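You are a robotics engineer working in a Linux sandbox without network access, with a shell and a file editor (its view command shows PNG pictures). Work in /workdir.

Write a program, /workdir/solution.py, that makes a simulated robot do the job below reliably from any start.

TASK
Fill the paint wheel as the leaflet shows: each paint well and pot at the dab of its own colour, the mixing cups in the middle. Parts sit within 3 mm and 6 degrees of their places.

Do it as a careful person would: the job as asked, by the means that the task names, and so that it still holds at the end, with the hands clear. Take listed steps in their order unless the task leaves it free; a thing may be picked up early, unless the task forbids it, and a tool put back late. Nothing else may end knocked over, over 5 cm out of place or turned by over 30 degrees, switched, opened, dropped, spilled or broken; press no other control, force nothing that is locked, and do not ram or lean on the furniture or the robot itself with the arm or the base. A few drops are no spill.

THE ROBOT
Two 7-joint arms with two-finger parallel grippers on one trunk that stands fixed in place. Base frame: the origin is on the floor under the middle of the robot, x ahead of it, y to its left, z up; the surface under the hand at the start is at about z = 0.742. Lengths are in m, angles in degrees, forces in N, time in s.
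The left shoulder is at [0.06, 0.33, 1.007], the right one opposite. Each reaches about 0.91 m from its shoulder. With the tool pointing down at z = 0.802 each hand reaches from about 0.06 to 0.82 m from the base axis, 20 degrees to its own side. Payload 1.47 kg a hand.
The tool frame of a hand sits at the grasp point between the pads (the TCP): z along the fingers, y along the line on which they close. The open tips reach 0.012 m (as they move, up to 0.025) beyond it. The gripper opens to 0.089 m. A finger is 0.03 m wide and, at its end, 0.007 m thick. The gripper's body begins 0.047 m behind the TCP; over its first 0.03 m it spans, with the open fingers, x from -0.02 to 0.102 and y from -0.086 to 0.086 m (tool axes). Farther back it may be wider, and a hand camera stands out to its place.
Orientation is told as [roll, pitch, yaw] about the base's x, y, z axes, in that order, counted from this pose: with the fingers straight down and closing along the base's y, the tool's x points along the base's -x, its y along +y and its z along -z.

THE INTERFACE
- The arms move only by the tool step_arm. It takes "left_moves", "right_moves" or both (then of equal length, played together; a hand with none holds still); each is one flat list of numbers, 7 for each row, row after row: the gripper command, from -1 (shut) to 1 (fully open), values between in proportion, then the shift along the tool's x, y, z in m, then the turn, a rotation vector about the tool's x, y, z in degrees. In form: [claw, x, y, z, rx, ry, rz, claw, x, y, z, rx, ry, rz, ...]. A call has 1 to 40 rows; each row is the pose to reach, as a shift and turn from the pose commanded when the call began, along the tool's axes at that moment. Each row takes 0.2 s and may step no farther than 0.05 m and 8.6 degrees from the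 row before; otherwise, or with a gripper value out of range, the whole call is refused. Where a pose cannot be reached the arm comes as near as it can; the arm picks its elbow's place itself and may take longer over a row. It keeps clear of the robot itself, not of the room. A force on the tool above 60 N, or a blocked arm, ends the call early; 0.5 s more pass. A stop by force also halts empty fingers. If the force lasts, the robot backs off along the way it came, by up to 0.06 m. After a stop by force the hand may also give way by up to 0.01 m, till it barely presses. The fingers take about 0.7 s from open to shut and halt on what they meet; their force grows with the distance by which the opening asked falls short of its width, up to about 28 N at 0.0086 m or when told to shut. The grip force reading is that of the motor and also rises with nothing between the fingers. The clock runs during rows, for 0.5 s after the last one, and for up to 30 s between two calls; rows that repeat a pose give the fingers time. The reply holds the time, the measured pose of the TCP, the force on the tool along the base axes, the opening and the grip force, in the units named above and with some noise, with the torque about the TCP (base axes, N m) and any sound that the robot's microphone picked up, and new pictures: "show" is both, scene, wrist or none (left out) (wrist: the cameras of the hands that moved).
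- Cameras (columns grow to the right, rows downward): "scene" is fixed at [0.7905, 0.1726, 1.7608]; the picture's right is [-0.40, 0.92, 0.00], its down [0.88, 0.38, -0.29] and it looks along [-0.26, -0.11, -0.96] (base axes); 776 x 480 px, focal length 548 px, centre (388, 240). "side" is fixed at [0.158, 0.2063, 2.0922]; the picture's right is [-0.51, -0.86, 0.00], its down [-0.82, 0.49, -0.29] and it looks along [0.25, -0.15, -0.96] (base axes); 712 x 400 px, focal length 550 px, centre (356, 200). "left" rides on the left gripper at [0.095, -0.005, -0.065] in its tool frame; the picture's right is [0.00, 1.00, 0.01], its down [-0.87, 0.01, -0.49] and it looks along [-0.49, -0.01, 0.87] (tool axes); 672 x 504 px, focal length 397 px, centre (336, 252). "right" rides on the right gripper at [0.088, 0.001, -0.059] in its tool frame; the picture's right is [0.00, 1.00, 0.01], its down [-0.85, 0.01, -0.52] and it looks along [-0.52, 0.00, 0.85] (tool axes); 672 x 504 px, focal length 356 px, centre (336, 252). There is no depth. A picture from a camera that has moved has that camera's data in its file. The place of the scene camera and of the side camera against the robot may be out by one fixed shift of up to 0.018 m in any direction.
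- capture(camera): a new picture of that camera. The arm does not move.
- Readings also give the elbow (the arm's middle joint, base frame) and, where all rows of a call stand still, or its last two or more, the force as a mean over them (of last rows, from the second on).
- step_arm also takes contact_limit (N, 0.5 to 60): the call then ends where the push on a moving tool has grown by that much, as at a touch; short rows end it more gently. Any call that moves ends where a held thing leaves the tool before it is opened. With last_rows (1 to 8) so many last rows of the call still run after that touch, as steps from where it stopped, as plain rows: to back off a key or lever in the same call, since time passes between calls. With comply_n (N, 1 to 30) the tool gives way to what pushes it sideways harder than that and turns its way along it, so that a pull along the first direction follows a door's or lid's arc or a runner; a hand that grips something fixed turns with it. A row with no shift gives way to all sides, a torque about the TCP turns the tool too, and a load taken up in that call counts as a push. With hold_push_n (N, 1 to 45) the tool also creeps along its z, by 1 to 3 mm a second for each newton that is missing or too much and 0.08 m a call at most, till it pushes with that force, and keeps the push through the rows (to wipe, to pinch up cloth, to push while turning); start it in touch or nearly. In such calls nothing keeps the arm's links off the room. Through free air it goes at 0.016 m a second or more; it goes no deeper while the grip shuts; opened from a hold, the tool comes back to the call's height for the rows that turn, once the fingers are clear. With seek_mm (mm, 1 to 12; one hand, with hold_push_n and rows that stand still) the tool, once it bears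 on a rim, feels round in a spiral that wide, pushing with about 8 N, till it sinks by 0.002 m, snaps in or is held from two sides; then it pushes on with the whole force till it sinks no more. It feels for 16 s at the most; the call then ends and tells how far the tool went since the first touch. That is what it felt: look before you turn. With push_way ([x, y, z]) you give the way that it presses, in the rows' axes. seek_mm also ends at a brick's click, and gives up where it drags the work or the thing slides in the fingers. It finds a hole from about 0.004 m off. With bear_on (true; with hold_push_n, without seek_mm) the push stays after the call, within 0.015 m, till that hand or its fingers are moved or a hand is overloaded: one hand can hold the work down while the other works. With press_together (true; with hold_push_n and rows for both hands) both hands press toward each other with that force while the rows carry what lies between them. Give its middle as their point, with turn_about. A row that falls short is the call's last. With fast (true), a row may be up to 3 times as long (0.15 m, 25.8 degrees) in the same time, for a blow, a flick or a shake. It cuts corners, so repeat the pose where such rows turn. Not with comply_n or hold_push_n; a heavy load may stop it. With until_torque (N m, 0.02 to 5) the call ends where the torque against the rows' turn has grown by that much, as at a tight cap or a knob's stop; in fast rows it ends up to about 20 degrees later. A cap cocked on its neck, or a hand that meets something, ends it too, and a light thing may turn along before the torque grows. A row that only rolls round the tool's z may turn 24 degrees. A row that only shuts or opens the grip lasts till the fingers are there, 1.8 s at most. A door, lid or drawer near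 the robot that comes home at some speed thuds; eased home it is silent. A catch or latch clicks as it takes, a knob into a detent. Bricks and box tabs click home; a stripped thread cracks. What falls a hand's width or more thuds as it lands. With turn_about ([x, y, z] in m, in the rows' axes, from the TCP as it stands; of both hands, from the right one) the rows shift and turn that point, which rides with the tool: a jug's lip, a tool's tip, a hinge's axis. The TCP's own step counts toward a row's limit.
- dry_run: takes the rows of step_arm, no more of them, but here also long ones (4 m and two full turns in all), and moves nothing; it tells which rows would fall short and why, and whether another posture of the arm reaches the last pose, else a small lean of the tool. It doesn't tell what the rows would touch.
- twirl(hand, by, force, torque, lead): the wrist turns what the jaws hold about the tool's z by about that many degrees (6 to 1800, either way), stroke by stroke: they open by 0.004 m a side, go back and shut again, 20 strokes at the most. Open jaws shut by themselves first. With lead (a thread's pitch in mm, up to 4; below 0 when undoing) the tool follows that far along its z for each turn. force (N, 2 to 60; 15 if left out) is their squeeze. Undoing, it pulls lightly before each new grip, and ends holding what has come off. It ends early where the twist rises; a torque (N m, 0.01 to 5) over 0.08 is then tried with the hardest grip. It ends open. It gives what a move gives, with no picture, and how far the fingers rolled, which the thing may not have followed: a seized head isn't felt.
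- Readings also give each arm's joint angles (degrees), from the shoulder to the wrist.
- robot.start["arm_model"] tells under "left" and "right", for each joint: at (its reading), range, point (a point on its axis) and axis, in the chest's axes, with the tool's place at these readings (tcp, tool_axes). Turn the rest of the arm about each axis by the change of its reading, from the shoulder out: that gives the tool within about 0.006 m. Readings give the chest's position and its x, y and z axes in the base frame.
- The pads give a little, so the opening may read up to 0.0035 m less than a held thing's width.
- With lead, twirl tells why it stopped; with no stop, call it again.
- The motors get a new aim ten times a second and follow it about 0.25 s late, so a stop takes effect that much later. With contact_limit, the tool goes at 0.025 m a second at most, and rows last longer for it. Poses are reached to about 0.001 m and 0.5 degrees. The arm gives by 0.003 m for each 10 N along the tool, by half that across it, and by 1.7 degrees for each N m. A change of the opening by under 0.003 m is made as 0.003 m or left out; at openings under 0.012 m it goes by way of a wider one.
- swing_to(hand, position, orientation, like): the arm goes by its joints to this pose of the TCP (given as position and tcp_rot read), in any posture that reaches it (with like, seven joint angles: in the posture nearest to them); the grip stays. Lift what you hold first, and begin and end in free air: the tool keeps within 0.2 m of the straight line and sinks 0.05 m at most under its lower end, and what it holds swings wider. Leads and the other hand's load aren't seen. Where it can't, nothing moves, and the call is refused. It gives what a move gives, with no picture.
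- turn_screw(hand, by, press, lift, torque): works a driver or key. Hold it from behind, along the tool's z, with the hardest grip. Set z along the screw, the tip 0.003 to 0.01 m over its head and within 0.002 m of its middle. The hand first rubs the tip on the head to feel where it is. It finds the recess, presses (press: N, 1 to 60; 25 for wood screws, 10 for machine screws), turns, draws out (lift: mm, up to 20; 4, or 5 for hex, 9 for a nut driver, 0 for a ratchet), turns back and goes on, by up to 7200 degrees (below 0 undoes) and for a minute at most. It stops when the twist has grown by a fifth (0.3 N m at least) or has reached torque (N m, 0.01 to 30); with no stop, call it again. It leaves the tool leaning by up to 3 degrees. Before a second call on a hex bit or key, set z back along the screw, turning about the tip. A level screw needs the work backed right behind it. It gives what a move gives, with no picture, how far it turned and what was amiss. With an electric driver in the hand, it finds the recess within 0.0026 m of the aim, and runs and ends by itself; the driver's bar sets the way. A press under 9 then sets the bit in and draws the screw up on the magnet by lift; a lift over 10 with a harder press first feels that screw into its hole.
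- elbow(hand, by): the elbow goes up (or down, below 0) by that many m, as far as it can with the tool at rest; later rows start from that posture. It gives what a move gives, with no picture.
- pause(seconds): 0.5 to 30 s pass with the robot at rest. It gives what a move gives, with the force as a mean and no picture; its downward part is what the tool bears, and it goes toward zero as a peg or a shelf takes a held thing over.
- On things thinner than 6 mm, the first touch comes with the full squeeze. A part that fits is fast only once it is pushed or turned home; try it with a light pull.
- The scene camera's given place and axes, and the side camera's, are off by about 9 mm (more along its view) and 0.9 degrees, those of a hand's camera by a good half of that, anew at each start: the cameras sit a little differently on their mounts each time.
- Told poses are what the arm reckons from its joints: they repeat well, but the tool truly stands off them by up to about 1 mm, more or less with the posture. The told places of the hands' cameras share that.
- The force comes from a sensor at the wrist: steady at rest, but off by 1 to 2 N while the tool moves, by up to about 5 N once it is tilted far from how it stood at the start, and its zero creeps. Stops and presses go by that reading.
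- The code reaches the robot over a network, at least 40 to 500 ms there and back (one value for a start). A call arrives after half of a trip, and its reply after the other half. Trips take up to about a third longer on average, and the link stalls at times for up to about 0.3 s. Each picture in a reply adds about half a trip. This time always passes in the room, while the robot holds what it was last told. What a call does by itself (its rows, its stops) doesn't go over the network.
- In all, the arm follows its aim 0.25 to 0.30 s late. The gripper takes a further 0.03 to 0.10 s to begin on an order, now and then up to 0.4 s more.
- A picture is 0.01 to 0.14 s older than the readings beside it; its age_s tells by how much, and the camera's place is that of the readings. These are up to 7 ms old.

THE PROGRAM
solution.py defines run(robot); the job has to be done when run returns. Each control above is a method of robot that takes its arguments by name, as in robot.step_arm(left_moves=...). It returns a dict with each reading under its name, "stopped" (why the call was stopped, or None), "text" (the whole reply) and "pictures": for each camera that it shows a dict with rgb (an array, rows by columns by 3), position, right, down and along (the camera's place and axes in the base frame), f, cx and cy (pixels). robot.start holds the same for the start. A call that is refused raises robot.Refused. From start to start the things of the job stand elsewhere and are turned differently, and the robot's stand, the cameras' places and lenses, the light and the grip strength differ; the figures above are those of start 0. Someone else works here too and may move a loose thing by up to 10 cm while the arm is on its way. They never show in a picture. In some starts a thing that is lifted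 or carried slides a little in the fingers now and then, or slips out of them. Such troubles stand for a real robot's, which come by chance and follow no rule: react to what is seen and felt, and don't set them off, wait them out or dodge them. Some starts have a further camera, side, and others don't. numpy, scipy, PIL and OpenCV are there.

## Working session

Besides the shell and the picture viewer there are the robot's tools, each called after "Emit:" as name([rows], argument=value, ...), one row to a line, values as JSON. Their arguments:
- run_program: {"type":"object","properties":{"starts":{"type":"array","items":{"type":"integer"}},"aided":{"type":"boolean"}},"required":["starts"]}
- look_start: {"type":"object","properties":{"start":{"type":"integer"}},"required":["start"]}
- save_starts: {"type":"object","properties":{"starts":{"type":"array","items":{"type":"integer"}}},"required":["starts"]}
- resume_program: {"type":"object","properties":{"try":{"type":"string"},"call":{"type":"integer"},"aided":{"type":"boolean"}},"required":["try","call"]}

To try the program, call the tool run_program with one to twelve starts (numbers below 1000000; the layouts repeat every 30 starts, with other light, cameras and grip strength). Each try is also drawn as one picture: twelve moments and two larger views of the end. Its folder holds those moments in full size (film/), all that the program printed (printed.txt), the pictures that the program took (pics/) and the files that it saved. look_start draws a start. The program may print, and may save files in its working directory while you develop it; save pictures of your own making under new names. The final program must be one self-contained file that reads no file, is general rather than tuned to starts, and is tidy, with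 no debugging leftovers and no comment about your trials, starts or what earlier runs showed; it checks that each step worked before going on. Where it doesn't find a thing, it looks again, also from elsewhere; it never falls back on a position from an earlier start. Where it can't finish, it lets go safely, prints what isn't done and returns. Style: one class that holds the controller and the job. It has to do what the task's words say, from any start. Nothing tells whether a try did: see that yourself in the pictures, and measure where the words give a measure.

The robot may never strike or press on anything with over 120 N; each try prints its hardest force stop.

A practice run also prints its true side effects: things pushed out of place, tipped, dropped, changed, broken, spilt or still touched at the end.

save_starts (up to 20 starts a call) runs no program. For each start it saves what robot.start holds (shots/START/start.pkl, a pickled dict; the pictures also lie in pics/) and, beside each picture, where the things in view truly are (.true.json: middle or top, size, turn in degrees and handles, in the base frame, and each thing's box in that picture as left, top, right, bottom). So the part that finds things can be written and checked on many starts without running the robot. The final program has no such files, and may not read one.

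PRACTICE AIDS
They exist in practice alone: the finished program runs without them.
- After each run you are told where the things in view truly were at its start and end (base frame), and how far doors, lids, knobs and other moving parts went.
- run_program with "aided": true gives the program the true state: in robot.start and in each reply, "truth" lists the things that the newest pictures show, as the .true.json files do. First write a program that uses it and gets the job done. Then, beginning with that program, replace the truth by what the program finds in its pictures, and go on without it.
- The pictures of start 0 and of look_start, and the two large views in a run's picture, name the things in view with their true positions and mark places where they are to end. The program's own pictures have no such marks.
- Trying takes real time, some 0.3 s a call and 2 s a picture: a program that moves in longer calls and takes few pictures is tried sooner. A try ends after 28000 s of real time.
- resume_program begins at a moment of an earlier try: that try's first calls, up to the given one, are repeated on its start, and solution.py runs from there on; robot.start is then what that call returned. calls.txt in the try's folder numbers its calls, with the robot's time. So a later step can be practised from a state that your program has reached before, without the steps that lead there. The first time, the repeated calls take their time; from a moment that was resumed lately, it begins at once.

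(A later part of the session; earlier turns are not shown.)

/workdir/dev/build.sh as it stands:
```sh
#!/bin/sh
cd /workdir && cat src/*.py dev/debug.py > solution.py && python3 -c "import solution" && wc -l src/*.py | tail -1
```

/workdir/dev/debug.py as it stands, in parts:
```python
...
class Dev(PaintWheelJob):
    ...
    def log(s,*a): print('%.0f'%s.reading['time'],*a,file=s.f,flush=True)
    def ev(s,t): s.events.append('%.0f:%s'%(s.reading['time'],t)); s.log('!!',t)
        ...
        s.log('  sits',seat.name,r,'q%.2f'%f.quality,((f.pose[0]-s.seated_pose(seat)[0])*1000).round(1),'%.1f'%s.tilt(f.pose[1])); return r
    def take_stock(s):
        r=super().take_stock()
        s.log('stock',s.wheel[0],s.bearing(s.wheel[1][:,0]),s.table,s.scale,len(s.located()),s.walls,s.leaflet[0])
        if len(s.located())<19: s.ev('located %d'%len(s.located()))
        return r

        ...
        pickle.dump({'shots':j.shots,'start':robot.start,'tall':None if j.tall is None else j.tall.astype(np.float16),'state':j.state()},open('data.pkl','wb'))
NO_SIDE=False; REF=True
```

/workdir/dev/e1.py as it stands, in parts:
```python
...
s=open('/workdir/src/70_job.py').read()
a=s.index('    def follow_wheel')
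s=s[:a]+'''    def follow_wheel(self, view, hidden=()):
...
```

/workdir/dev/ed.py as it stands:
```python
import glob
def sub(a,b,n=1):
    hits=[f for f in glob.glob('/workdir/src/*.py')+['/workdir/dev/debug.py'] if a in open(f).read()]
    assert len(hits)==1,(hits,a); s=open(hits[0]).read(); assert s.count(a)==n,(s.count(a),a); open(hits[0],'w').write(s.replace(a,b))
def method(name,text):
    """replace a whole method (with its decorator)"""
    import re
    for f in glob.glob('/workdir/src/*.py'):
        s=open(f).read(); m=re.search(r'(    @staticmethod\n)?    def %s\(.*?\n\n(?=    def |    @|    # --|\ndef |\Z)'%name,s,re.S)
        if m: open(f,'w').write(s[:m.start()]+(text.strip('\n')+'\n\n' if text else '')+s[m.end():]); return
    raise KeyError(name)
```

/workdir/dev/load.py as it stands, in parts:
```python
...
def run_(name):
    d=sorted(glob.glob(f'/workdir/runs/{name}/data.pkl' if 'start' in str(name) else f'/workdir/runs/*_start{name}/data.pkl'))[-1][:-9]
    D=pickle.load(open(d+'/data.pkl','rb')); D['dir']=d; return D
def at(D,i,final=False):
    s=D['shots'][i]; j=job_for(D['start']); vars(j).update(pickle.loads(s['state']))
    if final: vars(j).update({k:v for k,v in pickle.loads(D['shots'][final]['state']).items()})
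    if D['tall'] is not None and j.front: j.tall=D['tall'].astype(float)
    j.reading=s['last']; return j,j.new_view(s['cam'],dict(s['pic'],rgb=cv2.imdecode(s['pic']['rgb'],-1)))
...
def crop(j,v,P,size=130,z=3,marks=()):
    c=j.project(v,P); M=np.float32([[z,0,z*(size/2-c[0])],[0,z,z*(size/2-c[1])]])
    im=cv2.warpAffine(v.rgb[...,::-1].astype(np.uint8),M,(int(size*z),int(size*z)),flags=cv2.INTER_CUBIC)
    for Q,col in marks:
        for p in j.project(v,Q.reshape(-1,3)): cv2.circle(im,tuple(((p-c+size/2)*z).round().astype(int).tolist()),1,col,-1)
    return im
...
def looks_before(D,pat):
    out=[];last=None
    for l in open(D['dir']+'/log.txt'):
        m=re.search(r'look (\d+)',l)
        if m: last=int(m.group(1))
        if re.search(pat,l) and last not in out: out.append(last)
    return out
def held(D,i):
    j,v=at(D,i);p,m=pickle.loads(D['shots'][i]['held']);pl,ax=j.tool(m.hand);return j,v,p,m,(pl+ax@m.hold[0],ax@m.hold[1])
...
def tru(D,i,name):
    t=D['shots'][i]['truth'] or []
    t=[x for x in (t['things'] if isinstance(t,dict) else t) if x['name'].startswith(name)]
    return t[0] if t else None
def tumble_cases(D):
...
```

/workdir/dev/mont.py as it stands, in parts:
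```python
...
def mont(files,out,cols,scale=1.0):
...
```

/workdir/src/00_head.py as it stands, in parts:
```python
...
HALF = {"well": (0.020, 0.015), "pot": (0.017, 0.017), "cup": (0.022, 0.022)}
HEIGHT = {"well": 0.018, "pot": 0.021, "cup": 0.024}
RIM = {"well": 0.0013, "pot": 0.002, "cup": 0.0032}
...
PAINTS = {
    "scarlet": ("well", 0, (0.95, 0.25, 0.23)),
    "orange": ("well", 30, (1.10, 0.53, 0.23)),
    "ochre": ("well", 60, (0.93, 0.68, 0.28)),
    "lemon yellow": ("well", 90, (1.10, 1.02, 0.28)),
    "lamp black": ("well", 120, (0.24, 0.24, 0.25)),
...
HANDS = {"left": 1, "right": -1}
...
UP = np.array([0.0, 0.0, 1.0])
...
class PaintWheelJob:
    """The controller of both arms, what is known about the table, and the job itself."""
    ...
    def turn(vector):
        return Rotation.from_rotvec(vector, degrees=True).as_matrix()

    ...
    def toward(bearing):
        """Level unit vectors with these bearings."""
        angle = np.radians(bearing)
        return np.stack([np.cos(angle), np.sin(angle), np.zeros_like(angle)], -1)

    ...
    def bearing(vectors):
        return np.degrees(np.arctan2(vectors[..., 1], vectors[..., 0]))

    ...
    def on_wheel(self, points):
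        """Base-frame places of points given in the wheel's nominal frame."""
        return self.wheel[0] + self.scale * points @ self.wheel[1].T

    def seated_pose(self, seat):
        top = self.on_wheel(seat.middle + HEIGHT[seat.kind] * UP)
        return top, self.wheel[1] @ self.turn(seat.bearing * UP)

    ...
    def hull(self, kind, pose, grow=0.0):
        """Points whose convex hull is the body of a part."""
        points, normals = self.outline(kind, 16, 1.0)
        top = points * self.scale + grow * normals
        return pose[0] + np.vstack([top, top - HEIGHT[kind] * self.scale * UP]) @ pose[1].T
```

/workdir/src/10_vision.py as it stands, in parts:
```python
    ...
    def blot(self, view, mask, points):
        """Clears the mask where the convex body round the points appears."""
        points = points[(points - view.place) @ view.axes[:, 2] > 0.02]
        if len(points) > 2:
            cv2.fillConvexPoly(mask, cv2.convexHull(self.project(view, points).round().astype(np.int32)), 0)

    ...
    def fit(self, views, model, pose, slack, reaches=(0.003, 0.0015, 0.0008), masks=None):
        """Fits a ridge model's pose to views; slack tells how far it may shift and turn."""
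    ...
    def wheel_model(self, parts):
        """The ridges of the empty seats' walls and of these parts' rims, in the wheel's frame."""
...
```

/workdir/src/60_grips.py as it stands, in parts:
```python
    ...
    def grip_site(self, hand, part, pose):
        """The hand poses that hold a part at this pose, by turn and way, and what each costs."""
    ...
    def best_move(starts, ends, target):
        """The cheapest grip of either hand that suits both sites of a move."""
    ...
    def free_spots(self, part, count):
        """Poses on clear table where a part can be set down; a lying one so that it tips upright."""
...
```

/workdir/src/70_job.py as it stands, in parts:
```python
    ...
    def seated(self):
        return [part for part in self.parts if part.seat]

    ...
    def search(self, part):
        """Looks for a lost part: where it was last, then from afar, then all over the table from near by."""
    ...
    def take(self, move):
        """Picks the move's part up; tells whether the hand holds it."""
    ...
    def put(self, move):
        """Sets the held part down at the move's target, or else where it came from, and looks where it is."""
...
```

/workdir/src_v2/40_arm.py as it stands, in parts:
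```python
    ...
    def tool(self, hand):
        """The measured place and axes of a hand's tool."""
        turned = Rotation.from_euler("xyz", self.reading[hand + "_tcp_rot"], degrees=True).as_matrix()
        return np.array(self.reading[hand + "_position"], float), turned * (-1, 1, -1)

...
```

View /workdir/runs/017_start2/film.png

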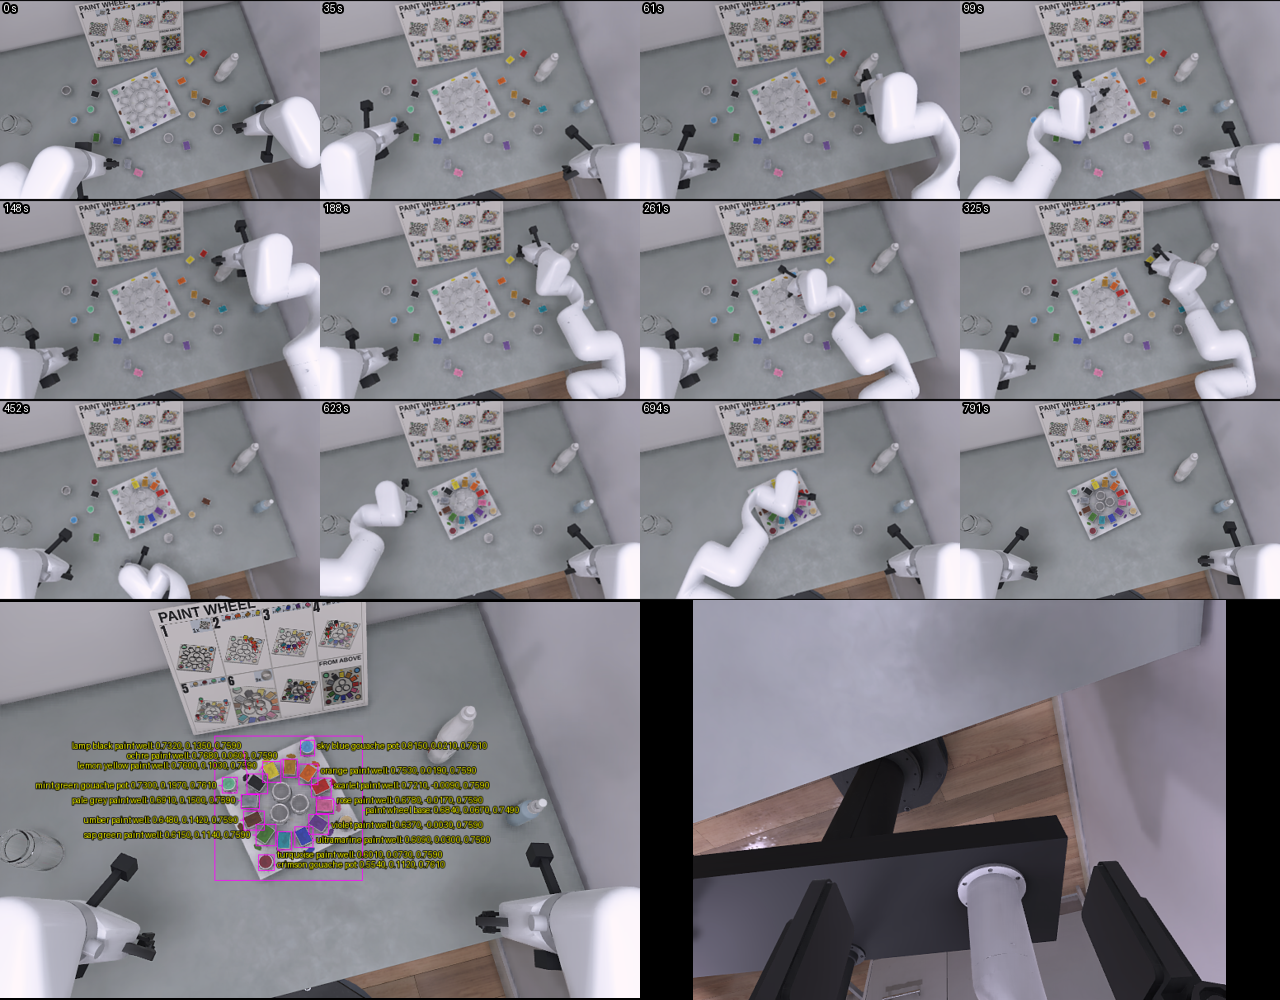

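```bash
cd /workdir && sed -n 20,62p runs/017_start2/log.txt | cut -c1-210; echo; grep -n -B12 -A32 nowheel runs/017_start8/log.txt | cut -c1-220
```

```text
124 plan scarlet left cost inf seat [  0.923  -0.222   0.776  11.422  -8.097 144.66 ] [  0.718  -0.001   0.787  -5.894  12.699 -65.102] w 0.0280 room 0.0000 0.0000 0.0s
124 !! noplan scarlet
124 plan scarlet right cost 9.7 seat [ 0.908 -0.22   0.776 41.565 14.442 19.16 ] [  0.713  -0.007   0.786  43.249  -8.095 -10.602] w 0.0448 room 0.0136 0.0061 1.5s
132   look 18 right
136   look 19 right
141   look 20 right
152   look 21 right
156   look 22 right
156 !! cap [ 0.812 -0.297  0.223]
156 [ 0.795 -0.259  0.9  ] 5.8s
172   step right ['contact_limit'] err [-0.1  0.2 -0.5] F [0.5, -0.3, -0.4] 0.0887 
174   jaws 0.0000 0.0313 27.5 [0.9, -0.7, -0.6]
180   step right ['contact_limit'] err [0.2 0.  0.4] F [0.4, -0.3, -6.0] 0.0313 
181   jaws 0.0890 0.0883 0.1 [0.5, -0.4, -0.8]
183 !! shifted [ 0.04 -0.08]
183 plan scarlet right cost 10.0 seat [ 0.908 -0.22   0.776 41.565 14.442 19.16 ] [  0.713  -0.007   0.786  43.249  -8.095 -10.602] w 0.0448 room 0.0136 0.0061 1.5s
189   look 23 right
192   step right ['contact_limit'] err [0.4 0.1 1.6] F [0.6, -0.5, 0.1] 0.0605 
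193   jaws 0.0368 0.0465 23.7 [0.9, -0.3, -0.2]
193   look 24 right
193   held q0.84 best 0.84 [-0.1 -0.1 -0.1] [0. 0. 0.]
202   look 25 right
202   held q0.55 best 0.56 [ 0.3 -0.1 -0.6] [0. 0. 0.]
202   wheel q0.94 n122 [-0.3 -0.2  0.2] [ 0.01 -0.02 -0.03]
206   step right ['contact_limit'] err [0.2 0.5 3.5] F [-0.2, -1.1, 1.7] 0.0465 
208   jaws 0.0538 0.0539 0.0 [1.0, -0.2, -2.0]
210   look 26 right
210   wheel q0.89 n143 [ 0.2 -0.1 -0. ] [-0.01 -0.    0.02]
210   sits scarlet True q1.00 [0.2 0.3 0.8] 0.3
210 plan orange right cost 1.4 seat [ 0.781 -0.108  0.777 18.903  9.152 25.837] [ 0.755  0.018  0.787 12.08  17.178 54.884] w 0.0374 room 0.0283 0.0061 0.1s
214   look 27 right
217   step right ['contact_limit'] err [ 0.2 -0.4  0.6] F [0.1, -0.1, 0.6] 0.0539 
218   jaws 0.0294 0.0288 0.1 [0.1, -0.2, 0.6]
220   jaws 0.0414 0.0409 0.0 [0.2, -0.3, 0.4]
222 !! notake orange
222 !! search orange
223   look 28 right
223   wheel q0.88 n134 [0.2 0.4 0.2] [-0.01  0.01  0.  ]
228   look 29 right
228   wheel q0.87 n228 [-0.7  0.1 -0.1] [-0.03  0.05  0.07]
239   look 30 right
239   wheel q0.85 n62 [ 0.  -0.1 -0. ] [-0.01  0.02 -0.01]
239 tumbled orange [ 0.794 -0.161  0.756] [ 0.794 -0.161  0.757] 3.1s

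255-611   look 86 right
256-611   wheel q0.74 n141 [ 0.  -0.1  0.4] [-0.04  0.05  0.05]
257-611   sits crimson True q0.90 [-0.1  0.1  0.1] 0.8
258-611 plan mint green right cost 5.2 seat [ 0.729 -0.227  0.769 22.035 38.093 59.959] [ 0.828  0.034  0.781 35.928 25.4   35.26 ] w 0.0327 room 0.0243 0.0074 2.2s
259-617   look 87 right
260-621   step right ['contact_limit'] err [-0.2 -0.5 -0.2] F [0.1, 0.5, 0.1] 0.0484 
261-623   jaws 0.0247 0.0324 22.1 [0.3, 0.5, 0.0]
262-623   look 88 right
263-623   held q0.62 best 0.62 [ 0. -0.  0.] [0. 0. 0.]
264-628   look 89 right
265-628   held q0.59 best 0.61 [ 0.  -0.  -0.3] [0. 0. 0.]
266-628   wheel q0.20 n5 [ 62.6 -56.8   0.5] [ 0.  -0.  30.3]
267:628 !! nowheel
268-630   look 90 right
269-630   held q0.62 best 0.62 [ 0.  -0.  -0.1] [0. 0. 0.]
270-630   wheel q0.94 n17 [-0.1 -0.2  0. ] [ 0.   -0.   -0.06]
271-635   step right ['contact_limit'] err [0.2 0.5 2.4] F [-2.0, -0.2, 3.0] 0.0324 
272-637   jaws 0.0417 0.0415 0.1 [-0.1, 0.9, -0.3]
273-639   look 91 right
274-639   wheel q0.70 n21 [ 0.9 -0.3  0.1] [ 0.01 -0.01  0.44]
275-639   sits mint green True q1.00 [0.  0.  0.6] 0.0
276-639 plan sky blue right cost 1.6 seat [ 0.543 -0.263  0.769  7.012 12.113 59.958] [ 0.803 -0.159  0.78  13.102  4.933 20.631] w 0.0327 room 0.0277 0.0077 0.1s
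277-643   look 92 right
278-646   step right ['contact_limit'] err [ 0.2 -0.3 -0.5] F [0.2, 0.1, -0.2] 0.0484 
279-647   jaws 0.0247 0.0324 22.1 [-0.1, 0.3, -0.3]
280-647   look 93 right
281-647   held q0.55 best 0.60 [-0.2 -0.1 -0. ] [0. 0. 0.]
282-652   look 94 right
283-652   held q0.54 best 0.54 [ 0.  -0.  -0.2] [0. 0. 0.]
284-652   wheel q0.65 n64 [-2.1  0.9  0. ] [-0.01 -0.04 -0.1 ]
285-656   step right ['contact_limit'] err [ 0.1 -0.7  4.8] F [-0.4, 0.3, -0.3] 0.0324 stopped in row 10 (right hand): the force on the tool change
286-669   step right ['hold_push_n'] err [-2.2 -2.7 -2.8] F [-0.1, 0.2, 0.6] 0.0324 stopped in row 1 (right hand): it sank and bears again, or i
287-669 !! seek-3
288-669    
289-670   jaws 0.0417 0.0413 0.1 [-0.1, 0.5, -0.5]
290-672   look 95 right
291-672   wheel q0.49 n48 [-0.9 -0.6  0. ] [-0.   -0.    0.23]
292-672   sits sky blue False q0.15 [-1.  -0.5 -0.6] 3.7
293-672 !! NOTSEATED
294-672 !! search sky blue
295-674   look 96 right
296-674   wheel q0.65 n122 [ 0.8 -0.2 -0.2] [-0.03  0.   -0.96]
297-680   look 97 right
298-680   wheel q0.76 n178 [0.1 0.3 0.2] [-0.02 -0.03 -0.  ]
299-691   look 98 right
```

```bash
cd /workdir/dev && cat > t19.py <<'E'
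from load import *
D=run_(8); ims=[]
for i,f in ((91,92),(94,95),(94,88),(95,96)):
    j,v=at(D,i); w=pickle.loads(D['shots'][f]['state'])['wheel']; M=j.wheel_model(j.seated())
    print(i,f,w[0]*1000,j.bearing(w[1][:,0]),tru(D,i,'paint wheel'))
    ims.append(crop(j,v,j.tool('right')[0]-.06*UP,420,1.7,[(w[0]+M[:2].mean(0)@w[1].T,(0,0,255))]))
mont(ims,'/workdir/view/a.png',2)
E
python3 t19.py | cut -c1-330
```

```text
91 92 [719.964 -42.874 743.697] -99.36856892565532 {'name': 'paint wheel base', 'centre': [0.718, -0.041, 0.742], 'size': [0.259, 0.259, 0.018], 'yaw': -100.0, 'tilt': 0, 'foot_top_z': [0.733, 0.751]}
94 95 [717.874 -41.97  743.697] -99.4689984007928 {'name': 'paint wheel base', 'centre': [0.718, -0.041, 0.742], 'size': [0.259, 0.259, 0.018], 'yaw': -100.0, 'tilt': 0, 'foot_top_z': [0.733, 0.751]}
94 88 [719.091 -42.371 743.697] -99.74035325589792 {'name': 'paint wheel base', 'centre': [0.718, -0.041, 0.742], 'size': [0.259, 0.259, 0.018], 'yaw': -100.0, 'tilt': 0, 'foot_top_z': [0.733, 0.751]}
95 96 [716.999 -42.567 743.697] -99.2417873735674 {'name': 'paint wheel base', 'centre': [0.717, -0.042, 0.742], 'size': [0.259, 0.259, 0.018], 'yaw': -100.0, 'tilt': 0, 'foot_top_z': [0.733, 0.751]}
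```

View /workdir/view/a.png

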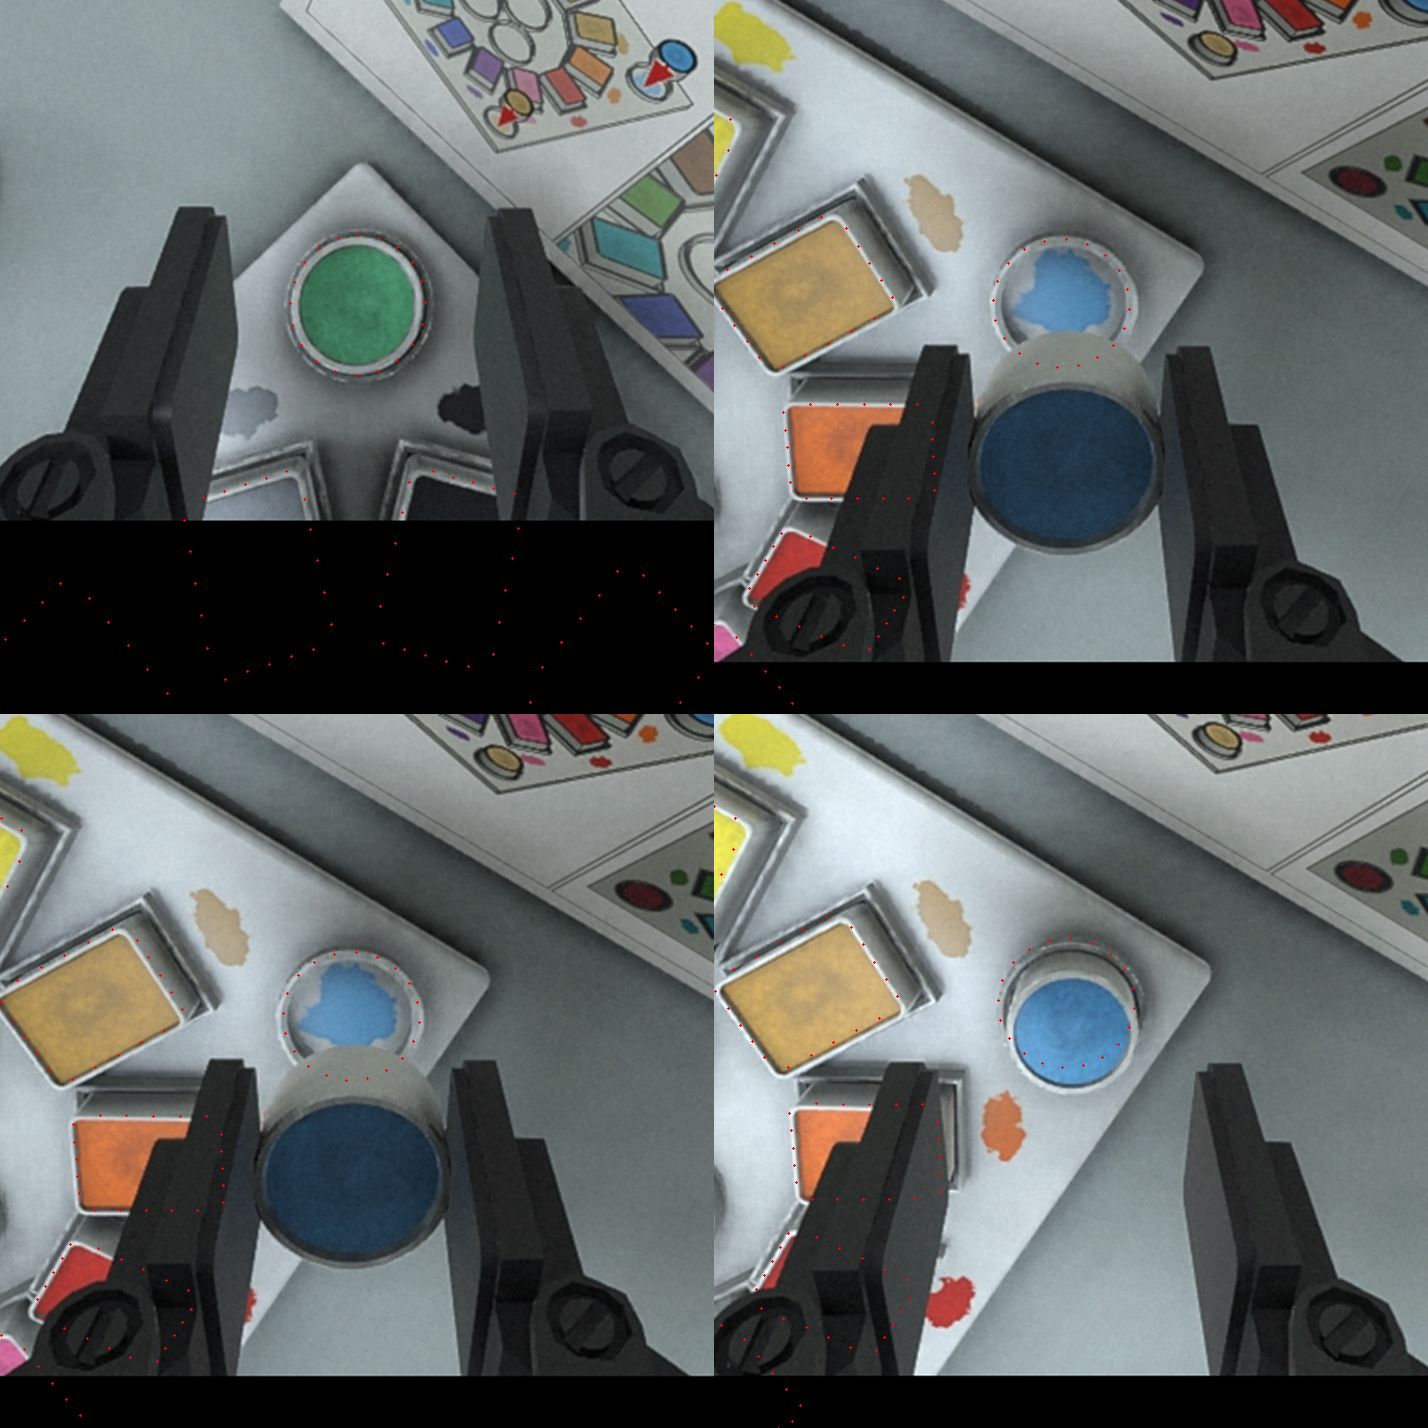

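```bash
cd /workdir/dev && cat > t20.py <<'E'
from load import *
from multiprocessing import Pool
import os
def A(j,v,model,mask,w):
    return j.fit([v],model,w,(0.002, 0.002, 0.0005, 0.1, 0.1, 1),(0.002, 0.0012, 0.0008),[mask])
def B(j,v,model,mask,w):
    F=[j.fit([v],model,(w[0]+s,w[1]),(0.002, 0.002, 0.0005, 0.1, 0.1, y),r,[mask]) for s,y,r in [(0,.1,(.001,.0008))]+[(s,.1,(.001,.0008)) for s in .0013*j.toward(np.arange(0,360,72))]+[(0,1,(0.002, 0.0012, 0.0008))]]
    return max(F,key=lambda f:f.agreeing)
def C(j,v,model,mask,w):
    F=[j.fit([v],model,w,(0.002, 0.002, 0.0005, 0.1, 0.1, y),r,[mask]) for y,r in [(.1,(.001,.001,.0008)),(.3,(0.0015, 0.001, 0.0008)),(1,(0.003,.002, 0.0012, 0.0008))]]
    return F[np.argmax(np.array([f.agreeing for f in F])-(0,1,3))]
def one(d):
    cv2.setNumThreads(1)
    D=run_(os.path.basename(d)); W={}; Q=[]; T=np.zeros(3)
    for i in looks_before(D,'wheel q'):
        j,v=at(D,i); mask=v.clear.copy()
        if D['shots'][i]['tag']=='lower':
            _,_,p,m,h=held(D,i); j.blot(v,mask,j.hull(p.kind,h,.003))
        elif D['shots'][i]['tag']=='put':
            seat=min(j.seats,key=lambda s:np.linalg.norm((j.seated_pose(s)[0]-m.target[0])[:2])); q=[x for x in j.parts if x.name==seat.name and not x.seat and not x.pose][0]; q.seat=seat
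        row=[]
        for k,f in enumerate((A,B,C)):
            j.wheel=W.setdefault(k,j.wheel)
            for p_ in j.seated(): p_.pose=j.seated_pose(p_.seat)
            t=time.time(); fit=f(j,v,j.wheel_model(j.seated()),mask,j.wheel); T[k]+=time.time()-t
            if fit.quality<.4 or fit.agreeing<15: W[k]=pickle.loads(D['shots'][min(i+1,len(D['shots'])-1)]['state'])['wheel']
            else: W[k]=np.r_[fit.pose[0][:2], j.wheel[0][2]], j.turn(j.bearing(fit.pose[1][:, 0]) * UP)
            row.append(fit.quality)
        Q.append(row)
    Q=np.array(Q); print(d[-12:],Q.mean(0),(Q<Q.max(1,keepdims=True)-.1).sum(0),(Q<.4).sum(0),T.round(1),flush=True); return Q
with Pool() as p: Q=np.vstack(p.map(one,sorted(glob.glob('/workdir/runs/01[457]_*'))))
print(Q.mean(0),(Q<Q.max(1,keepdims=True)-.1).sum(0))
E
timeout 560 python3 t20.py
```

```text
/014_start10 [0.773 0.79  0.789] [2 1 1] [1 1 0] [0.6 2.8 1.9]
/014_start14 [0.796 0.802 0.793] [0 0 1] [3 3 3] [0.7 2.9 1.9]
/014_start15 [0.761 0.77  0.766] [1 1 0] [2 2 2] [0.6 2.6 1.8]
/014_start12 [0.746 0.755 0.747] [0 0 0] [2 2 2] [1.1 4.6 3.1]
/014_start16 [0.757 0.767 0.762] [0 0 0] [0 0 0] [0.6 2.5 1.7]
/014_start13 [0.799 0.81  0.799] [0 0 0] [0 0 0] [0.6 2.6 1.8]
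/014_start18 [0.797 0.808 0.8  ] [1 0 1] [0 0 0] [0.7 2.9 2. ]
/015_start23 [0.778 0.789 0.779] [0 0 0] [0 0 0] [0.7 3.1 2.1]
s/014_start9 [0.816 0.827 0.816] [0 0 0] [1 1 1] [0.7 3.3 2.2]
/015_start24 [0.834 0.841 0.836] [0 0 0] [1 1 1] [0.8 3.3 2.2]
/015_start22 [0.87  0.878 0.869] [0 0 0] [0 0 0] [0.7 2.8 1.9]
/015_start25 [0.782 0.792 0.786] [0 0 0] [1 1 1] [0.7 3.  2.1]
/015_start26 [0.808 0.821 0.806] [0 0 1] [0 0 0] [0.8 3.3 2.2]
/015_start29 [0.807 0.819 0.811] [1 1 0] [0 0 0] [0.7 3.1 2.1]
/015_start27 [0.77  0.785 0.775] [0 0 0] [0 0 0] [0.7 3.  2. ]
s/017_start2 [0.826 0.837 0.827] [0 0 0] [0 0 0] [0.7 3.1 2.1]
/015_start28 [0.826 0.836 0.839] [1 1 0] [1 1 0] [0.8 3.5 2.4]
s/017_start8 [0.786 0.797 0.786] [0 0 0] [0 0 0] [0.8 3.5 2.3]
[0.795 0.806 0.798] [6 4 4]
```

```bash
cd /workdir/dev && cat > t21.py <<'E'
from load import *
D=run_(8); ims=[]
i=94
j,v,p,m,h=held(D,i); mask=v.clear.copy(); j.blot(v,mask,j.hull(p.kind,h,.003)); M=j.wheel_model(j.seated())
for f in (88,92):
  w=pickle.loads(D['shots'][f]['state'])['wheel']
  for y,r in [(.1,(.001,.001,.0008)),(1,(.002, 0.0012, 0.0008))]:
    for z in (.0005,.002):
      F=j.fit([v],M,w,(0.002, 0.002, z, 0.1, 0.1, y),r,[mask]); print(f,y,z,F.quality,F.agreeing,F.pose[0]*1000,(F.pose[0]+j.scale*F.pose[1]@m.seat.middle)*1000,j.bearing(F.pose[1][:,0]))
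print(j.mount)
E
python3 t21.py; grep "wheel q" ../runs/017_start8/log.txt | tail -32; grep -c "wheel q0.[0-3]" ../runs/01[4-7]_*/log.txt;  grep -A3 "wheel q0.[0-3]" ../runs/01[4-7]_*/log.txt | grep "wheel q"
```

```text
88 0.1 0.0005 0.5959595959595959 59 [717.831 -41.968 743.484] [ 800.354 -158.608  743.534] -99.72066832678564
88 0.1 0.002 0.6060606060606061 60 [717.695 -41.945 743.256] [ 800.209 -158.592  743.292] -99.72497176396982
88 1 0.0005 0.6836734693877551 67 [717.86  -41.955 743.671] [ 800.879 -158.242  743.751] -99.4764780091628
88 1 0.002 0.6632653061224489 65 [717.858 -41.952 743.68 ] [ 800.87  -158.243  743.755] -99.47967672788202
92 0.1 0.0005 0.31683168316831684 32 [720.259 -42.456 743.613] [ 803.501 -158.584  743.628] -99.36654316568007
92 0.1 0.002 0.2871287128712871 29 [719.956 -42.341 743.325] [ 803.219 -158.453  743.347] -99.35596956828984
92 1 0.0005 0.6632653061224489 65 [717.869 -41.976 743.697] [ 800.899 -158.255  743.778] -99.4712124851147
92 1 0.002 0.673469387755102 66 [717.883 -41.968 743.715] [ 800.91  -158.25   743.794] -99.4726792774011
{'scene': array([ 0.009, -0.01 , -0.007,  1.033,  0.909, -1.291]), 'right': array([-0.   ,  0.   , -0.008, -0.22 , -0.78 , -0.208]), 'left': array([-0.002,  0.004, -0.002, -0.373,  0.247, -0.14 ]), 'side': array([ 0.005,  0.005, -0.005, -0.165, -0.005, -0.598])}
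409   wheel q0.78 n122 [0.5 0.2 0. ] [ 0.    0.01 -0.06]
416   wheel q0.75 n137 [-0.   0.2  0. ] [0.01 0.02 0.01]
436   wheel q0.77 n118 [-1.5 -0.5  0.2] [-0.03  0.01  0.11]
444   wheel q0.75 n138 [-0.1  0.1  0.1] [-0.01  0.01 -0.04]
469   wheel q0.90 n18 [1.6 1.1 0.1] [-0.    0.01 -0.02]
474   wheel q0.78 n112 [0.4 0.5 0.4] [-0.03 -0.01  0.19]
483   wheel q0.71 n65 [ 0.1 -0.8  0.1] [ 0.    0.01 -0.19]
513   wheel q0.70 n125 [-1.8 -0.9 -0. ] [ 0.02 -0.01  0.  ]
520   wheel q0.74 n152 [0.1 0.4 0. ] [ 0.03 -0.02  0.01]
533   wheel q0.78 n141 [-0.   0.2  0.1] [-0.02  0.05  0.04]
540   wheel q0.75 n158 [-0.   0.1 -0.1] [-0.    0.02 -0.01]
554   wheel q0.80 n192 [-0.  -0.3 -0.1] [ 0.   -0.01 -0.03]
560   wheel q0.76 n194 [ 0.3 -0.1  0.1] [ 0.   -0.02 -0.01]
578   wheel q0.73 n136 [-0.5  0.9  0.3] [-0.03  0.05  0.11]
585   wheel q0.72 n134 [0.  0.1 0.6] [-0.01  0.05  0.02]
603   wheel q0.74 n149 [ 1.2 -1.   0.5] [-0.06  0.06 -0.1 ]
611   wheel q0.74 n141 [ 0.  -0.1  0.4] [-0.04  0.05  0.05]
628   wheel q0.20 n5 [ 62.6 -56.8   0.5] [ 0.  -0.  30.3]
630   wheel q0.94 n17 [-0.1 -0.2  0. ] [ 0.   -0.   -0.06]
639   wheel q0.70 n21 [ 0.9 -0.3  0.1] [ 0.01 -0.01  0.44]
652   wheel q0.65 n64 [-2.1  0.9  0. ] [-0.01 -0.04 -0.1 ]
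672   wheel q0.49 n48 [-0.9 -0.6  0. ] [-0.   -0.    0.23]
674   wheel q0.65 n122 [ 0.8 -0.2 -0.2] [-0.03  0.   -0.96]
680   wheel q0.76 n178 [0.1 0.3 0.2] [-0.02 -0.03 -0.  ]
691   wheel q0.75 n98 [-0.3 -0.9  0. ] [-0.   -0.    0.06]
713   wheel q0.64 n131 [0.1 0.1 0.7] [ 0.02 -0.04 -0.14]
720   wheel q0.67 n158 [-0.2  0.1  0.4] [ 0.04 -0.04  0.06]
736   wheel q0.80 n181 [-0.5  0.6  0.1] [ 0.03  0.   -0.  ]
743   wheel q0.72 n191 [0.  0.  0.1] [ 0.07 -0.01 -0.01]
782   wheel q0.69 n137 [ 0.3 -0.4  0.6] [-0.04 -0.03  0.03]
790   wheel q0.64 n159 [0.1 0.1 0.6] [-0.02 -0.03  0.01]
792   wheel q0.71 n264 [ 1.1 -0.   0. ] [-0.01  0.   -0.1 ]
../runs/014_start10/log.txt:0
../runs/014_start12/log.txt:2
../runs/014_start13/log.txt:0
../runs/014_start14/log.txt:3
../runs/014_start15/log.txt:0
../runs/014_start16/log.txt:0
../runs/014_start18/log.txt:0
../runs/014_start9/log.txt:3
../runs/015_start22/log.txt:0
../runs/015_start23/log.txt:0
../runs/015_start24/log.txt:0
../runs/015_start25/log.txt:0
../runs/015_start26/log.txt:1
../runs/015_start27/log.txt:0
../runs/015_start28/log.txt:0
../runs/015_start29/log.txt:0
../runs/017_start2/log.txt:0
../runs/017_start8/log.txt:1
../runs/014_start12/log.txt:383   wheel q0.05 n1 [  86.9 -130.4    0.8] [  0.    -0.   -10.04]
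../runs/014_start12/log.txt-390   wheel q0.96 n22 [-0.8  1.1  0. ] [-0.    0.   -0.16]
../runs/014_start12/log.txt:401   wheel q0.00 n0 [-130.  -130.     0.8] [  0.   0. -45.]
../runs/014_start14/log.txt:396   wheel q0.03 n2 [-130.6  127.4   -0.5] [  0.     0.   -21.97]
../runs/014_start14/log.txt-401   wheel q0.50 n2 [ 2.1  1.3 -0.5] [ 0.01 -0.01 -0.38]
../runs/014_start14/log.txt:411   wheel q0.00 n0 [-130.   128.    -0.5] [  0.   0. -27.]
../runs/014_start14/log.txt:706   wheel q0.00 n0 [-4.  -4.  -0.5] [0.  0.  1.5]
../runs/014_start9/log.txt:217   wheel q0.27 n4 [ 7.  -0.7  0.8] [-0.  -0.   4.1]
../runs/014_start9/log.txt-224   wheel q0.98 n89 [ 0.5  0.2 -0.2] [0.01 0.01 0.1 ]
../runs/014_start9/log.txt:237   wheel q0.07 n3 [-13.9 103.9   0.8] [  0.    0.  -22.6]
../runs/014_start9/log.txt:683   wheel q0.33 n1 [-28.2   2.    0.8] [ 0.   -0.   -2.93]
../runs/015_start26/log.txt:580   wheel q0.00 n0 [  5.  -43.    0.5] [ 0.  0. 21.]
../runs/017_start8/log.txt:628   wheel q0.20 n5 [ 62.6 -56.8   0.5] [ 0.  -0.  30.3]
```

```bash
cd /workdir/dev && cat > t22.py <<'E'
from load import *
R={'well':[],'pot':[],'cup':[]}
for d in sorted(glob.glob('/workdir/runs/01[3457]_*/log.txt')+glob.glob('/workdir/runs/01[89]_*/log.txt')+glob.glob('/workdir/runs/02*/log.txt')):
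    L=open(d).read(); m=re.search(r'stock \[.*?\] (\S+)',L)
    if not m: continue
    yaw=float(m.group(1)); r={'well':[],'pot':[],'cup':[]}
    for n,v in re.findall(r'sits ([a-z ]+) True q\S+ \[(.*?)\]',L):
        v=np.array(v.split(),float); k,b,_=PAINTS.get(n,('cup',0,0)); r[k].append(v@PaintWheelJob.turn((yaw+b)*UP))
    seeks=[]; name=None
    for l in L.split('\n'):
        m=re.search(r'plan ([a-z ]+) (left|right)',l)
        if m: name=m.group(1)
        if '!! seek' in l: seeks.append(name)
    print(d[14:-8],*[np.mean(r[k],0).round(1) for k in r],seeks)
    for k in r: R[k]+=r[k]
for k in R: print(k,np.mean(R[k],0),np.std(R[k],0))
E
python3 t22.py
```

```text
013_start11 [ 0.  -0.   0.5] [ 0.1 -0.1  0.1] [-0.2 -0.2 -0.2] ['sand', 'mint green']
013_start17 [ 0.  -0.   0.4] [0.1 0.2 0.1] [-0.3  0.1 -0.2] ['crimson']
013_start2 [-0.1  0.   0.7] [ 0.2 -0.1  0. ] [-0.3 -0.1  0.1] ['rose', 'pale grey', 'crimson', 'mint green']
013_start21 [-0.3 -0.   0.6] [ 0.2 -0.1 -0. ] [-0.1 -0.1 -0.2] ['crimson']
013_start4 [-0.2  0.1  0.2] [-0.   0.  -0.1] [-0.1  0.2 -0.2] ['ultramarine', 'lamp black', 'crimson']
013_start8 [-0.2 -0.   0.7] [0.3 0.1 0.1] [-0.1  0.1  0. ] ['scarlet', 'orange', 'sap green']
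014_start10 [-0.1  0.   0.6] [ 0.2 -0.   0.1] [ 0.1  0.2 -0. ] ['rose', 'sky blue']
014_start12 [-0.1  0.1  0.8] [0.3 0.1 0.1] [-0.2  0.3  0.1] ['violet', 'rose', 'sky blue']
014_start13 [-0.   0.   0.4] [ 0.2 -0.1  0. ] [ 0.1 -0.1 -0.3] ['sap green', 'sand']
014_start14 [-0.   0.1  0.6] [ 0.3 -0.2  0.5] [0.1 0.1 0. ] ['ochre', 'sand', 'sky blue']
014_start15 [-0.   0.1  0.7] [ 0.1 -0.1  0. ] [ 0.2 -0.1 -0.1] ['turquoise', 'violet', 'sap green']
014_start16 [-0.  -0.   0.7] [ 0.2 -0.1  0.3] [0.  0.2 0.1] []
014_start18 [-0.   0.   0.7] [0.2 0.1 0.2] [ 0.1  0.  -0.1] ['sap green', 'sand', 'crimson']
014_start9 [-0.1 -0.   0.4] [0.2 0.2 0. ] [ 0.1  0.1 -0.2] ['sand']
015_start22 [-0.   0.   0.5] [0.4 0.1 0. ] [-0.   0.2 -0.2] ['violet', 'sand', 'crimson']
015_start23 [-0.   0.1  0.5] [-0.   0.1  0.2] [ 0.3  0.1 -0.2] []
015_start24 [-0.1 -0.   0.5] [ 0.3 -0.   0.2] [ 0.4 -0.4  0.1] ['orange', 'sand', 'crimson', 'sky blue']
015_start25 [-0.2 -0.   0.6] [0.1 0.1 0.2] [-0.2  0.1 -0.3] ['scarlet', 'crimson']
015_start26 [-0.1 -0.1  0.6] [ 0.1  0.2 -0. ] [-0.1  0.1 -0.2] ['crimson']
015_start27 [0.  0.  0.6] [0.2 0.1 0.2] [0.1 0.2 0. ] ['scarlet', 'lemon yellow', 'umber', 'sap green', 'crimson']
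015_start28 [-0.1 -0.   0.6] [0.5 0.2 0.2] [-0.1  0.1  0.1] ['ultramarine', 'sand', 'crimson', 'mint green']
015_start29 [-0.1  0.   0.5] [ 0.1  0.1 -0.1] [ 0.  -0.4 -0.4] ['crimson']
017_start2 [-0.2  0.   0.6] [0.1 0.1 0.1] [ 0.1  0.1 -0.1] ['umber', 'crimson']
017_start8 [-0.1  0.   0.6] [ 0.3 -0.1  0.2] [-0.1  0.   0. ] ['sky blue']
well [-0.09   0.007  0.579] [0.294 0.299 0.354]
pot [0.189 0.041 0.1  ] [0.299 0.322 0.33 ]
cup [-0.026  0.035 -0.08 ] [0.29  0.28  0.262]
```

```bash
cd /workdir/dev && python3 - <<'E'
from ed import *
sub('HEIGHT = {"well": 0.018,','HEIGHT = {"well": 0.0186,')
sub('''    def take_stock(s):''','''    def topple(s,part,tilt,height,on_wheel=False):
        sites=lambda pose:{h:s.grip_site(h,part,pose) for h in HANDS}
        st=sites(part.pose); M=[]
        for spot,R in s.free_spots(part,30):
            if on_wheel: spot=s.on_wheel(np.r_[s.random.uniform(-.12,.12,2),0])
            R=R@s.turn(s.toward(s.random.choice([0,90,180,270]))*tilt)
            T=(np.r_[spot[:2],s.table+height+.02*on_wheel-s.hull(part.kind,(0,R))[:,2].min()],R); M.append(s.best_move(st,sites(T),T))
        m=min(M,key=lambda m:m.cost); m.part,m.seat=part,None
        if np.isfinite(m.cost) and s.take(m): s.events.pop(); s.put(m); s.ev('TOPPLED')
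    def fill(s,seat):
        if STRESS:
            if seat.name not in STRESS: return
            p=[p for p in s.parts if p.name==seat.name and not p.seat and p.pose]
            if p: s.topple(p[0],*STRESS[seat.name])
        super().fill(seat)
    def fill_wheel(s):
        if not STRESS: return super().fill_wheel()
        for seat in s.seats[:17]: s.fill(seat)
    def take_stock(s):''')
sub("NO_SIDE=False; REF=True","NO_SIDE=False\nSTRESS={'orange':(76,.012),'violet':(76,.012),'pale grey':(76,.012),'mint green':(76,.012),'mixing':(80,.012)}")
sub("[:700]","[:1100]")
E
./build.sh
```

```text
 1558 total
```

Emit:
run_program(starts=[23,16], aided=true)

```text
start 23: the program ran to its end; ended at 515 s after 291 calls; force stops 0; side effects: none; picture: runs/018_start23/film.png
truly, at the start (base frame, m): paint wheel base middle [0.697, 0.044, 0.759], turned -98.0 degrees; lemon yellow paint well middle [0.877, 0.251, 0.759], turned -84.0 degrees; ochre paint well middle [0.74, 0.224, 0.759], turned 73.0 degrees; orange paint well middle [0.79, 0.387, 0.759], turned -37.0 degrees; scarlet paint well middle [0.576, -0.136, 0.759], turned -57.0 degrees; rose paint well middle [0.742, -0.166, 0.759], turned -81.0 degrees; violet paint well middle [0.701, -0.416, 0.759], turned 138.0 degrees; ultramarine paint well middle [0.646, -0.218, 0.759], turned 74.0 degrees; turquoise paint well middle [0.631, 0.271, 0.759], turned -50.0 degrees; sap green paint well middle [0.4, 0.016, 0.759], turned -12.0 degrees; umber paint well middle [0.553, 0.237, 0.759], turned -122.0 degrees; pale grey paint well middle [0.598, -0.296, 0.759], turned -160.0 degrees; lamp black paint well middle [0.756, 0.295, 0.759], turned 49.0 degrees; sky blue gouache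 pot middle [0.464, -0.278, 0.761], turned 115.0 degrees; mint green gouache pot middle [0.728, -0.225, 0.761], turned 70.0 degrees; crimson gouache pot middle [0.531, -0.219, 0.761], turned -14.0 degrees
truly, at the end (base frame, m): paint wheel base middle [0.697, 0.044, 0.759], turned -98.0 degrees; lemon yellow paint well middle [0.877, 0.251, 0.759], turned -84.0 degrees; ochre paint well middle [0.74, 0.224, 0.759], turned 73.0 degrees; orange paint well middle [0.732, -0.042, 0.771], turned -68.0 degrees; scarlet paint well middle [0.576, -0.136, 0.759], turned -57.0 degrees; rose paint well middle [0.742, -0.166, 0.759], turned -81.0 degrees; violet paint well middle [0.61, 0.009, 0.771], turned -158.0 degrees; ultramarine paint well middle [0.646, -0.218, 0.759], turned 74.0 degrees; turquoise paint well middle [0.631, 0.271, 0.759], turned -50.0 degrees; sap green paint well middle [0.4, 0.016, 0.759], turned -12.0 degrees; umber paint well middle [0.553, 0.237, 0.759], turned -122.0 degrees; pale grey paint well middle [0.754, 0.116, 0.771], turned -128.0 degrees; lamp black paint well middle [0.756, 0.295, 0.759], turned 49.0 degrees; sky blue gouache pot middle [0.464, -0.278, 0.761], turned 115.0 degrees; mint green gouache pot middle [0.819, 0.135, 0.773], turned -152.0 degrees; crimson gouache pot middle [0.531, -0.219, 0.761], turned -14.0 degrees
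Not done: scarlet well, ochre well, lemon yellow well, lamp black well, umber well, sap green well, turquoise well, ultramarine well, rose well, sky blue pot, crimson pot, sand pot, mixing cup, mixing cup.
167:SHORT; 167:high orange; 168:SHORT; 168:high orange; 169:SHORT; 169:high orange; 185:TOPPLED; 207:slid3; 233:notake pale grey; 233:search pale grey; 249:found z19 t0; 265:stage pale grey; 295:SLIP; 295:NOTSEATED; 295:search pale grey; 315:found z36 t14; 372:slid3; 380:TOPPLED; 446:TOPPLED; 489:moved mixing cpu 34

start 16: the program ran to its end; ended at 1049 s after 578 calls; force stops 0; side effects: none; picture: runs/018_start16/film.png
truly, at the start (base frame, m): paint wheel base middle [0.701, -0.106, 0.754], turned -93.0 degrees; lemon yellow paint well middle [0.77, -0.397, 0.754], turned -84.0 degrees; ochre paint well middle [0.658, -0.303, 0.754], turned -77.0 degrees; orange paint well middle [0.596, -0.382, 0.754], turned 82.0 degrees; scarlet paint well middle [0.675, 0.112, 0.754], turned 75.0 degrees; rose paint well middle [0.714, -0.432, 0.754], turned 114.0 degrees; violet paint well middle [0.623, 0.176, 0.754], turned -50.0 degrees; ultramarine paint well middle [0.542, -0.291, 0.754], turned -63.0 degrees; turquoise paint well middle [0.43, -0.269, 0.754], turned -110.0 degrees; sap green paint well middle [0.546, -0.463, 0.754], turned 36.0 degrees; umber paint well middle [0.821, 0.098, 0.754], turned -69.0 degrees; pale grey paint well middle [0.713, -0.337, 0.754], turned 86.0 degrees; lamp black paint well middle [0.748, 0.243, 0.754], turned -13.0 degrees; sky blue gouache pot middle [0.424, -0.338, 0.755], turned 76.0 degrees; mint green gouache pot middle [0.752, 0.084, 0.755], turned 39.0 degrees; crimson gouache pot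 middle [0.584, 0.107, 0.755], turned 72.0 degrees
truly, at the end (base frame, m): paint wheel base middle [0.701, -0.106, 0.754], turned -93.0 degrees; lemon yellow paint well middle [0.77, -0.397, 0.754], turned -84.0 degrees; ochre paint well middle [0.658, -0.303, 0.754], turned -77.0 degrees; orange paint well middle [0.745, -0.191, 0.767], turned 117.0 degrees; scarlet paint well middle [0.675, 0.112, 0.754], turned 75.0 degrees; rose paint well middle [0.714, -0.432, 0.754], turned 114.0 degrees; violet paint well middle [0.617, -0.149, 0.767], turned -153.0 degrees; ultramarine paint well middle [0.542, -0.291, 0.754], turned -63.0 degrees; turquoise paint well middle [0.43, -0.269, 0.754], turned -110.0 degrees; sap green paint well middle [0.546, -0.463, 0.754], turned 36.0 degrees; umber paint well middle [0.821, 0.098, 0.754], turned -69.0 degrees; pale grey paint well middle [0.438, 0.077, 0.765], turned 2.0 degrees; lamp black paint well middle [0.748, 0.243, 0.754], turned -13.0 degrees; sky blue gouache pot middle [0.424, -0.338, 0.755], turned 76.0 degrees; mint green gouache pot middle [0.817, -0.001, 0.768], turned -9.0 degrees; crimson gouache pot middle [0.584, 0.107, 0.755], turned 72.0 degrees
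Not done: scarlet well, ochre well, lemon yellow well, lamp black well, pale grey well, umber well, sap green well, turquoise well, ultramarine well, rose well, sky blue pot, crimson pot, sand pot, mixing cup, mixing cup.
145:notake orange; 145:search orange; 163:found z20 t0; 215:TOPPLED; 215:search pale grey; 241:notfound; 255:notfound; 285:notfound; 315:notfound; 342:notfound; 367:notfound; 391:notfound; 418:notfound; 445:notfound; 468:notfound; 492:notfound; 517:notfound; 540:notfound; 569:notfound; 594:notfound; 624:notfound; 649:notfound; 675:notfound; 707:TOPPLED; 707:search violet; 733:notfound; 747:notfound; 776:found z23 t92; 803:stage violet; 839:slid5; 871:SHORT; 871:high mint green; 872:SHORT; 872:high mint green; 872:SHORT; 872:high mint green; 886:TOPPLED; 944:TOPPLED; 944:search mixing; 973:notfound; 986:notfound; 1014:found z25 t91 cpu 110
```

```bash
cd /workdir/dev && grep -A3 -m1 SHORT ../runs/018_start23/log.txt | cut -c1-500; grep -A2 -m1 SHORT ../runs/018_start16/log.txt | cut -c1-500; cat > t23.py <<'E'
from load import *
D=run_(sys.argv[1]); ims=[]
for name,place,seq in tumble_cases(D):
    if len(seq)<int(sys.argv[2]) or (name,) in globals().setdefault('done',[]): continue
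    done.append((name,)); print(name,place,seq,[tru(D,i,name) for i in seq][0])
    for i in seq:
        j,v=at(D,i); t=tru(D,seq[0],name); ims.append(crop(j,v,np.array(t['centre']) if t else place,110,2))
mont(ims,'/workdir/view/a.png',int(sys.argv[2]))
E
python3 t23.py 16 7
```

```text
167 !! SHORT
167 [ 0.364 -0.247  0.815 56.314 25.937 24.73 ] time: 167.2
left_position: [0.3668, -0.2428, 0.8492]
left_tcp_rot: [1.3, 62.2, -154.0]
871 !! SHORT
871 [ 0.346 -0.301  0.848 61.877  3.896  3.603] time: 870.8
left_position: [0.367, -0.2749, 0.8479]
pale grey [0.404 0.085 0.769] [30, 31, 32, 33, 34, 35, 36] {'name': 'pale grey paint well', 'centre': [0.426, 0.077, 0.765], 'size': [0.042, 0.032, 0.019], 'yaw': -20.0, 'tilt': 90, 'foot_top_z': [0.744, 0.787]}
violet [ 0.446 -0.171  0.769] [88, 89, 90, 91, 92, 93, 94] {'name': 'violet paint well', 'centre': [0.465, -0.156, 0.765], 'size': [0.042, 0.032, 0.019], 'yaw': 41.0, 'tilt': 90, 'foot_top_z': [0.744, 0.787]}
mixing [ 0.352 -0.147  0.769] [115, 116, 117, 118, 119, 120, 121] None
```

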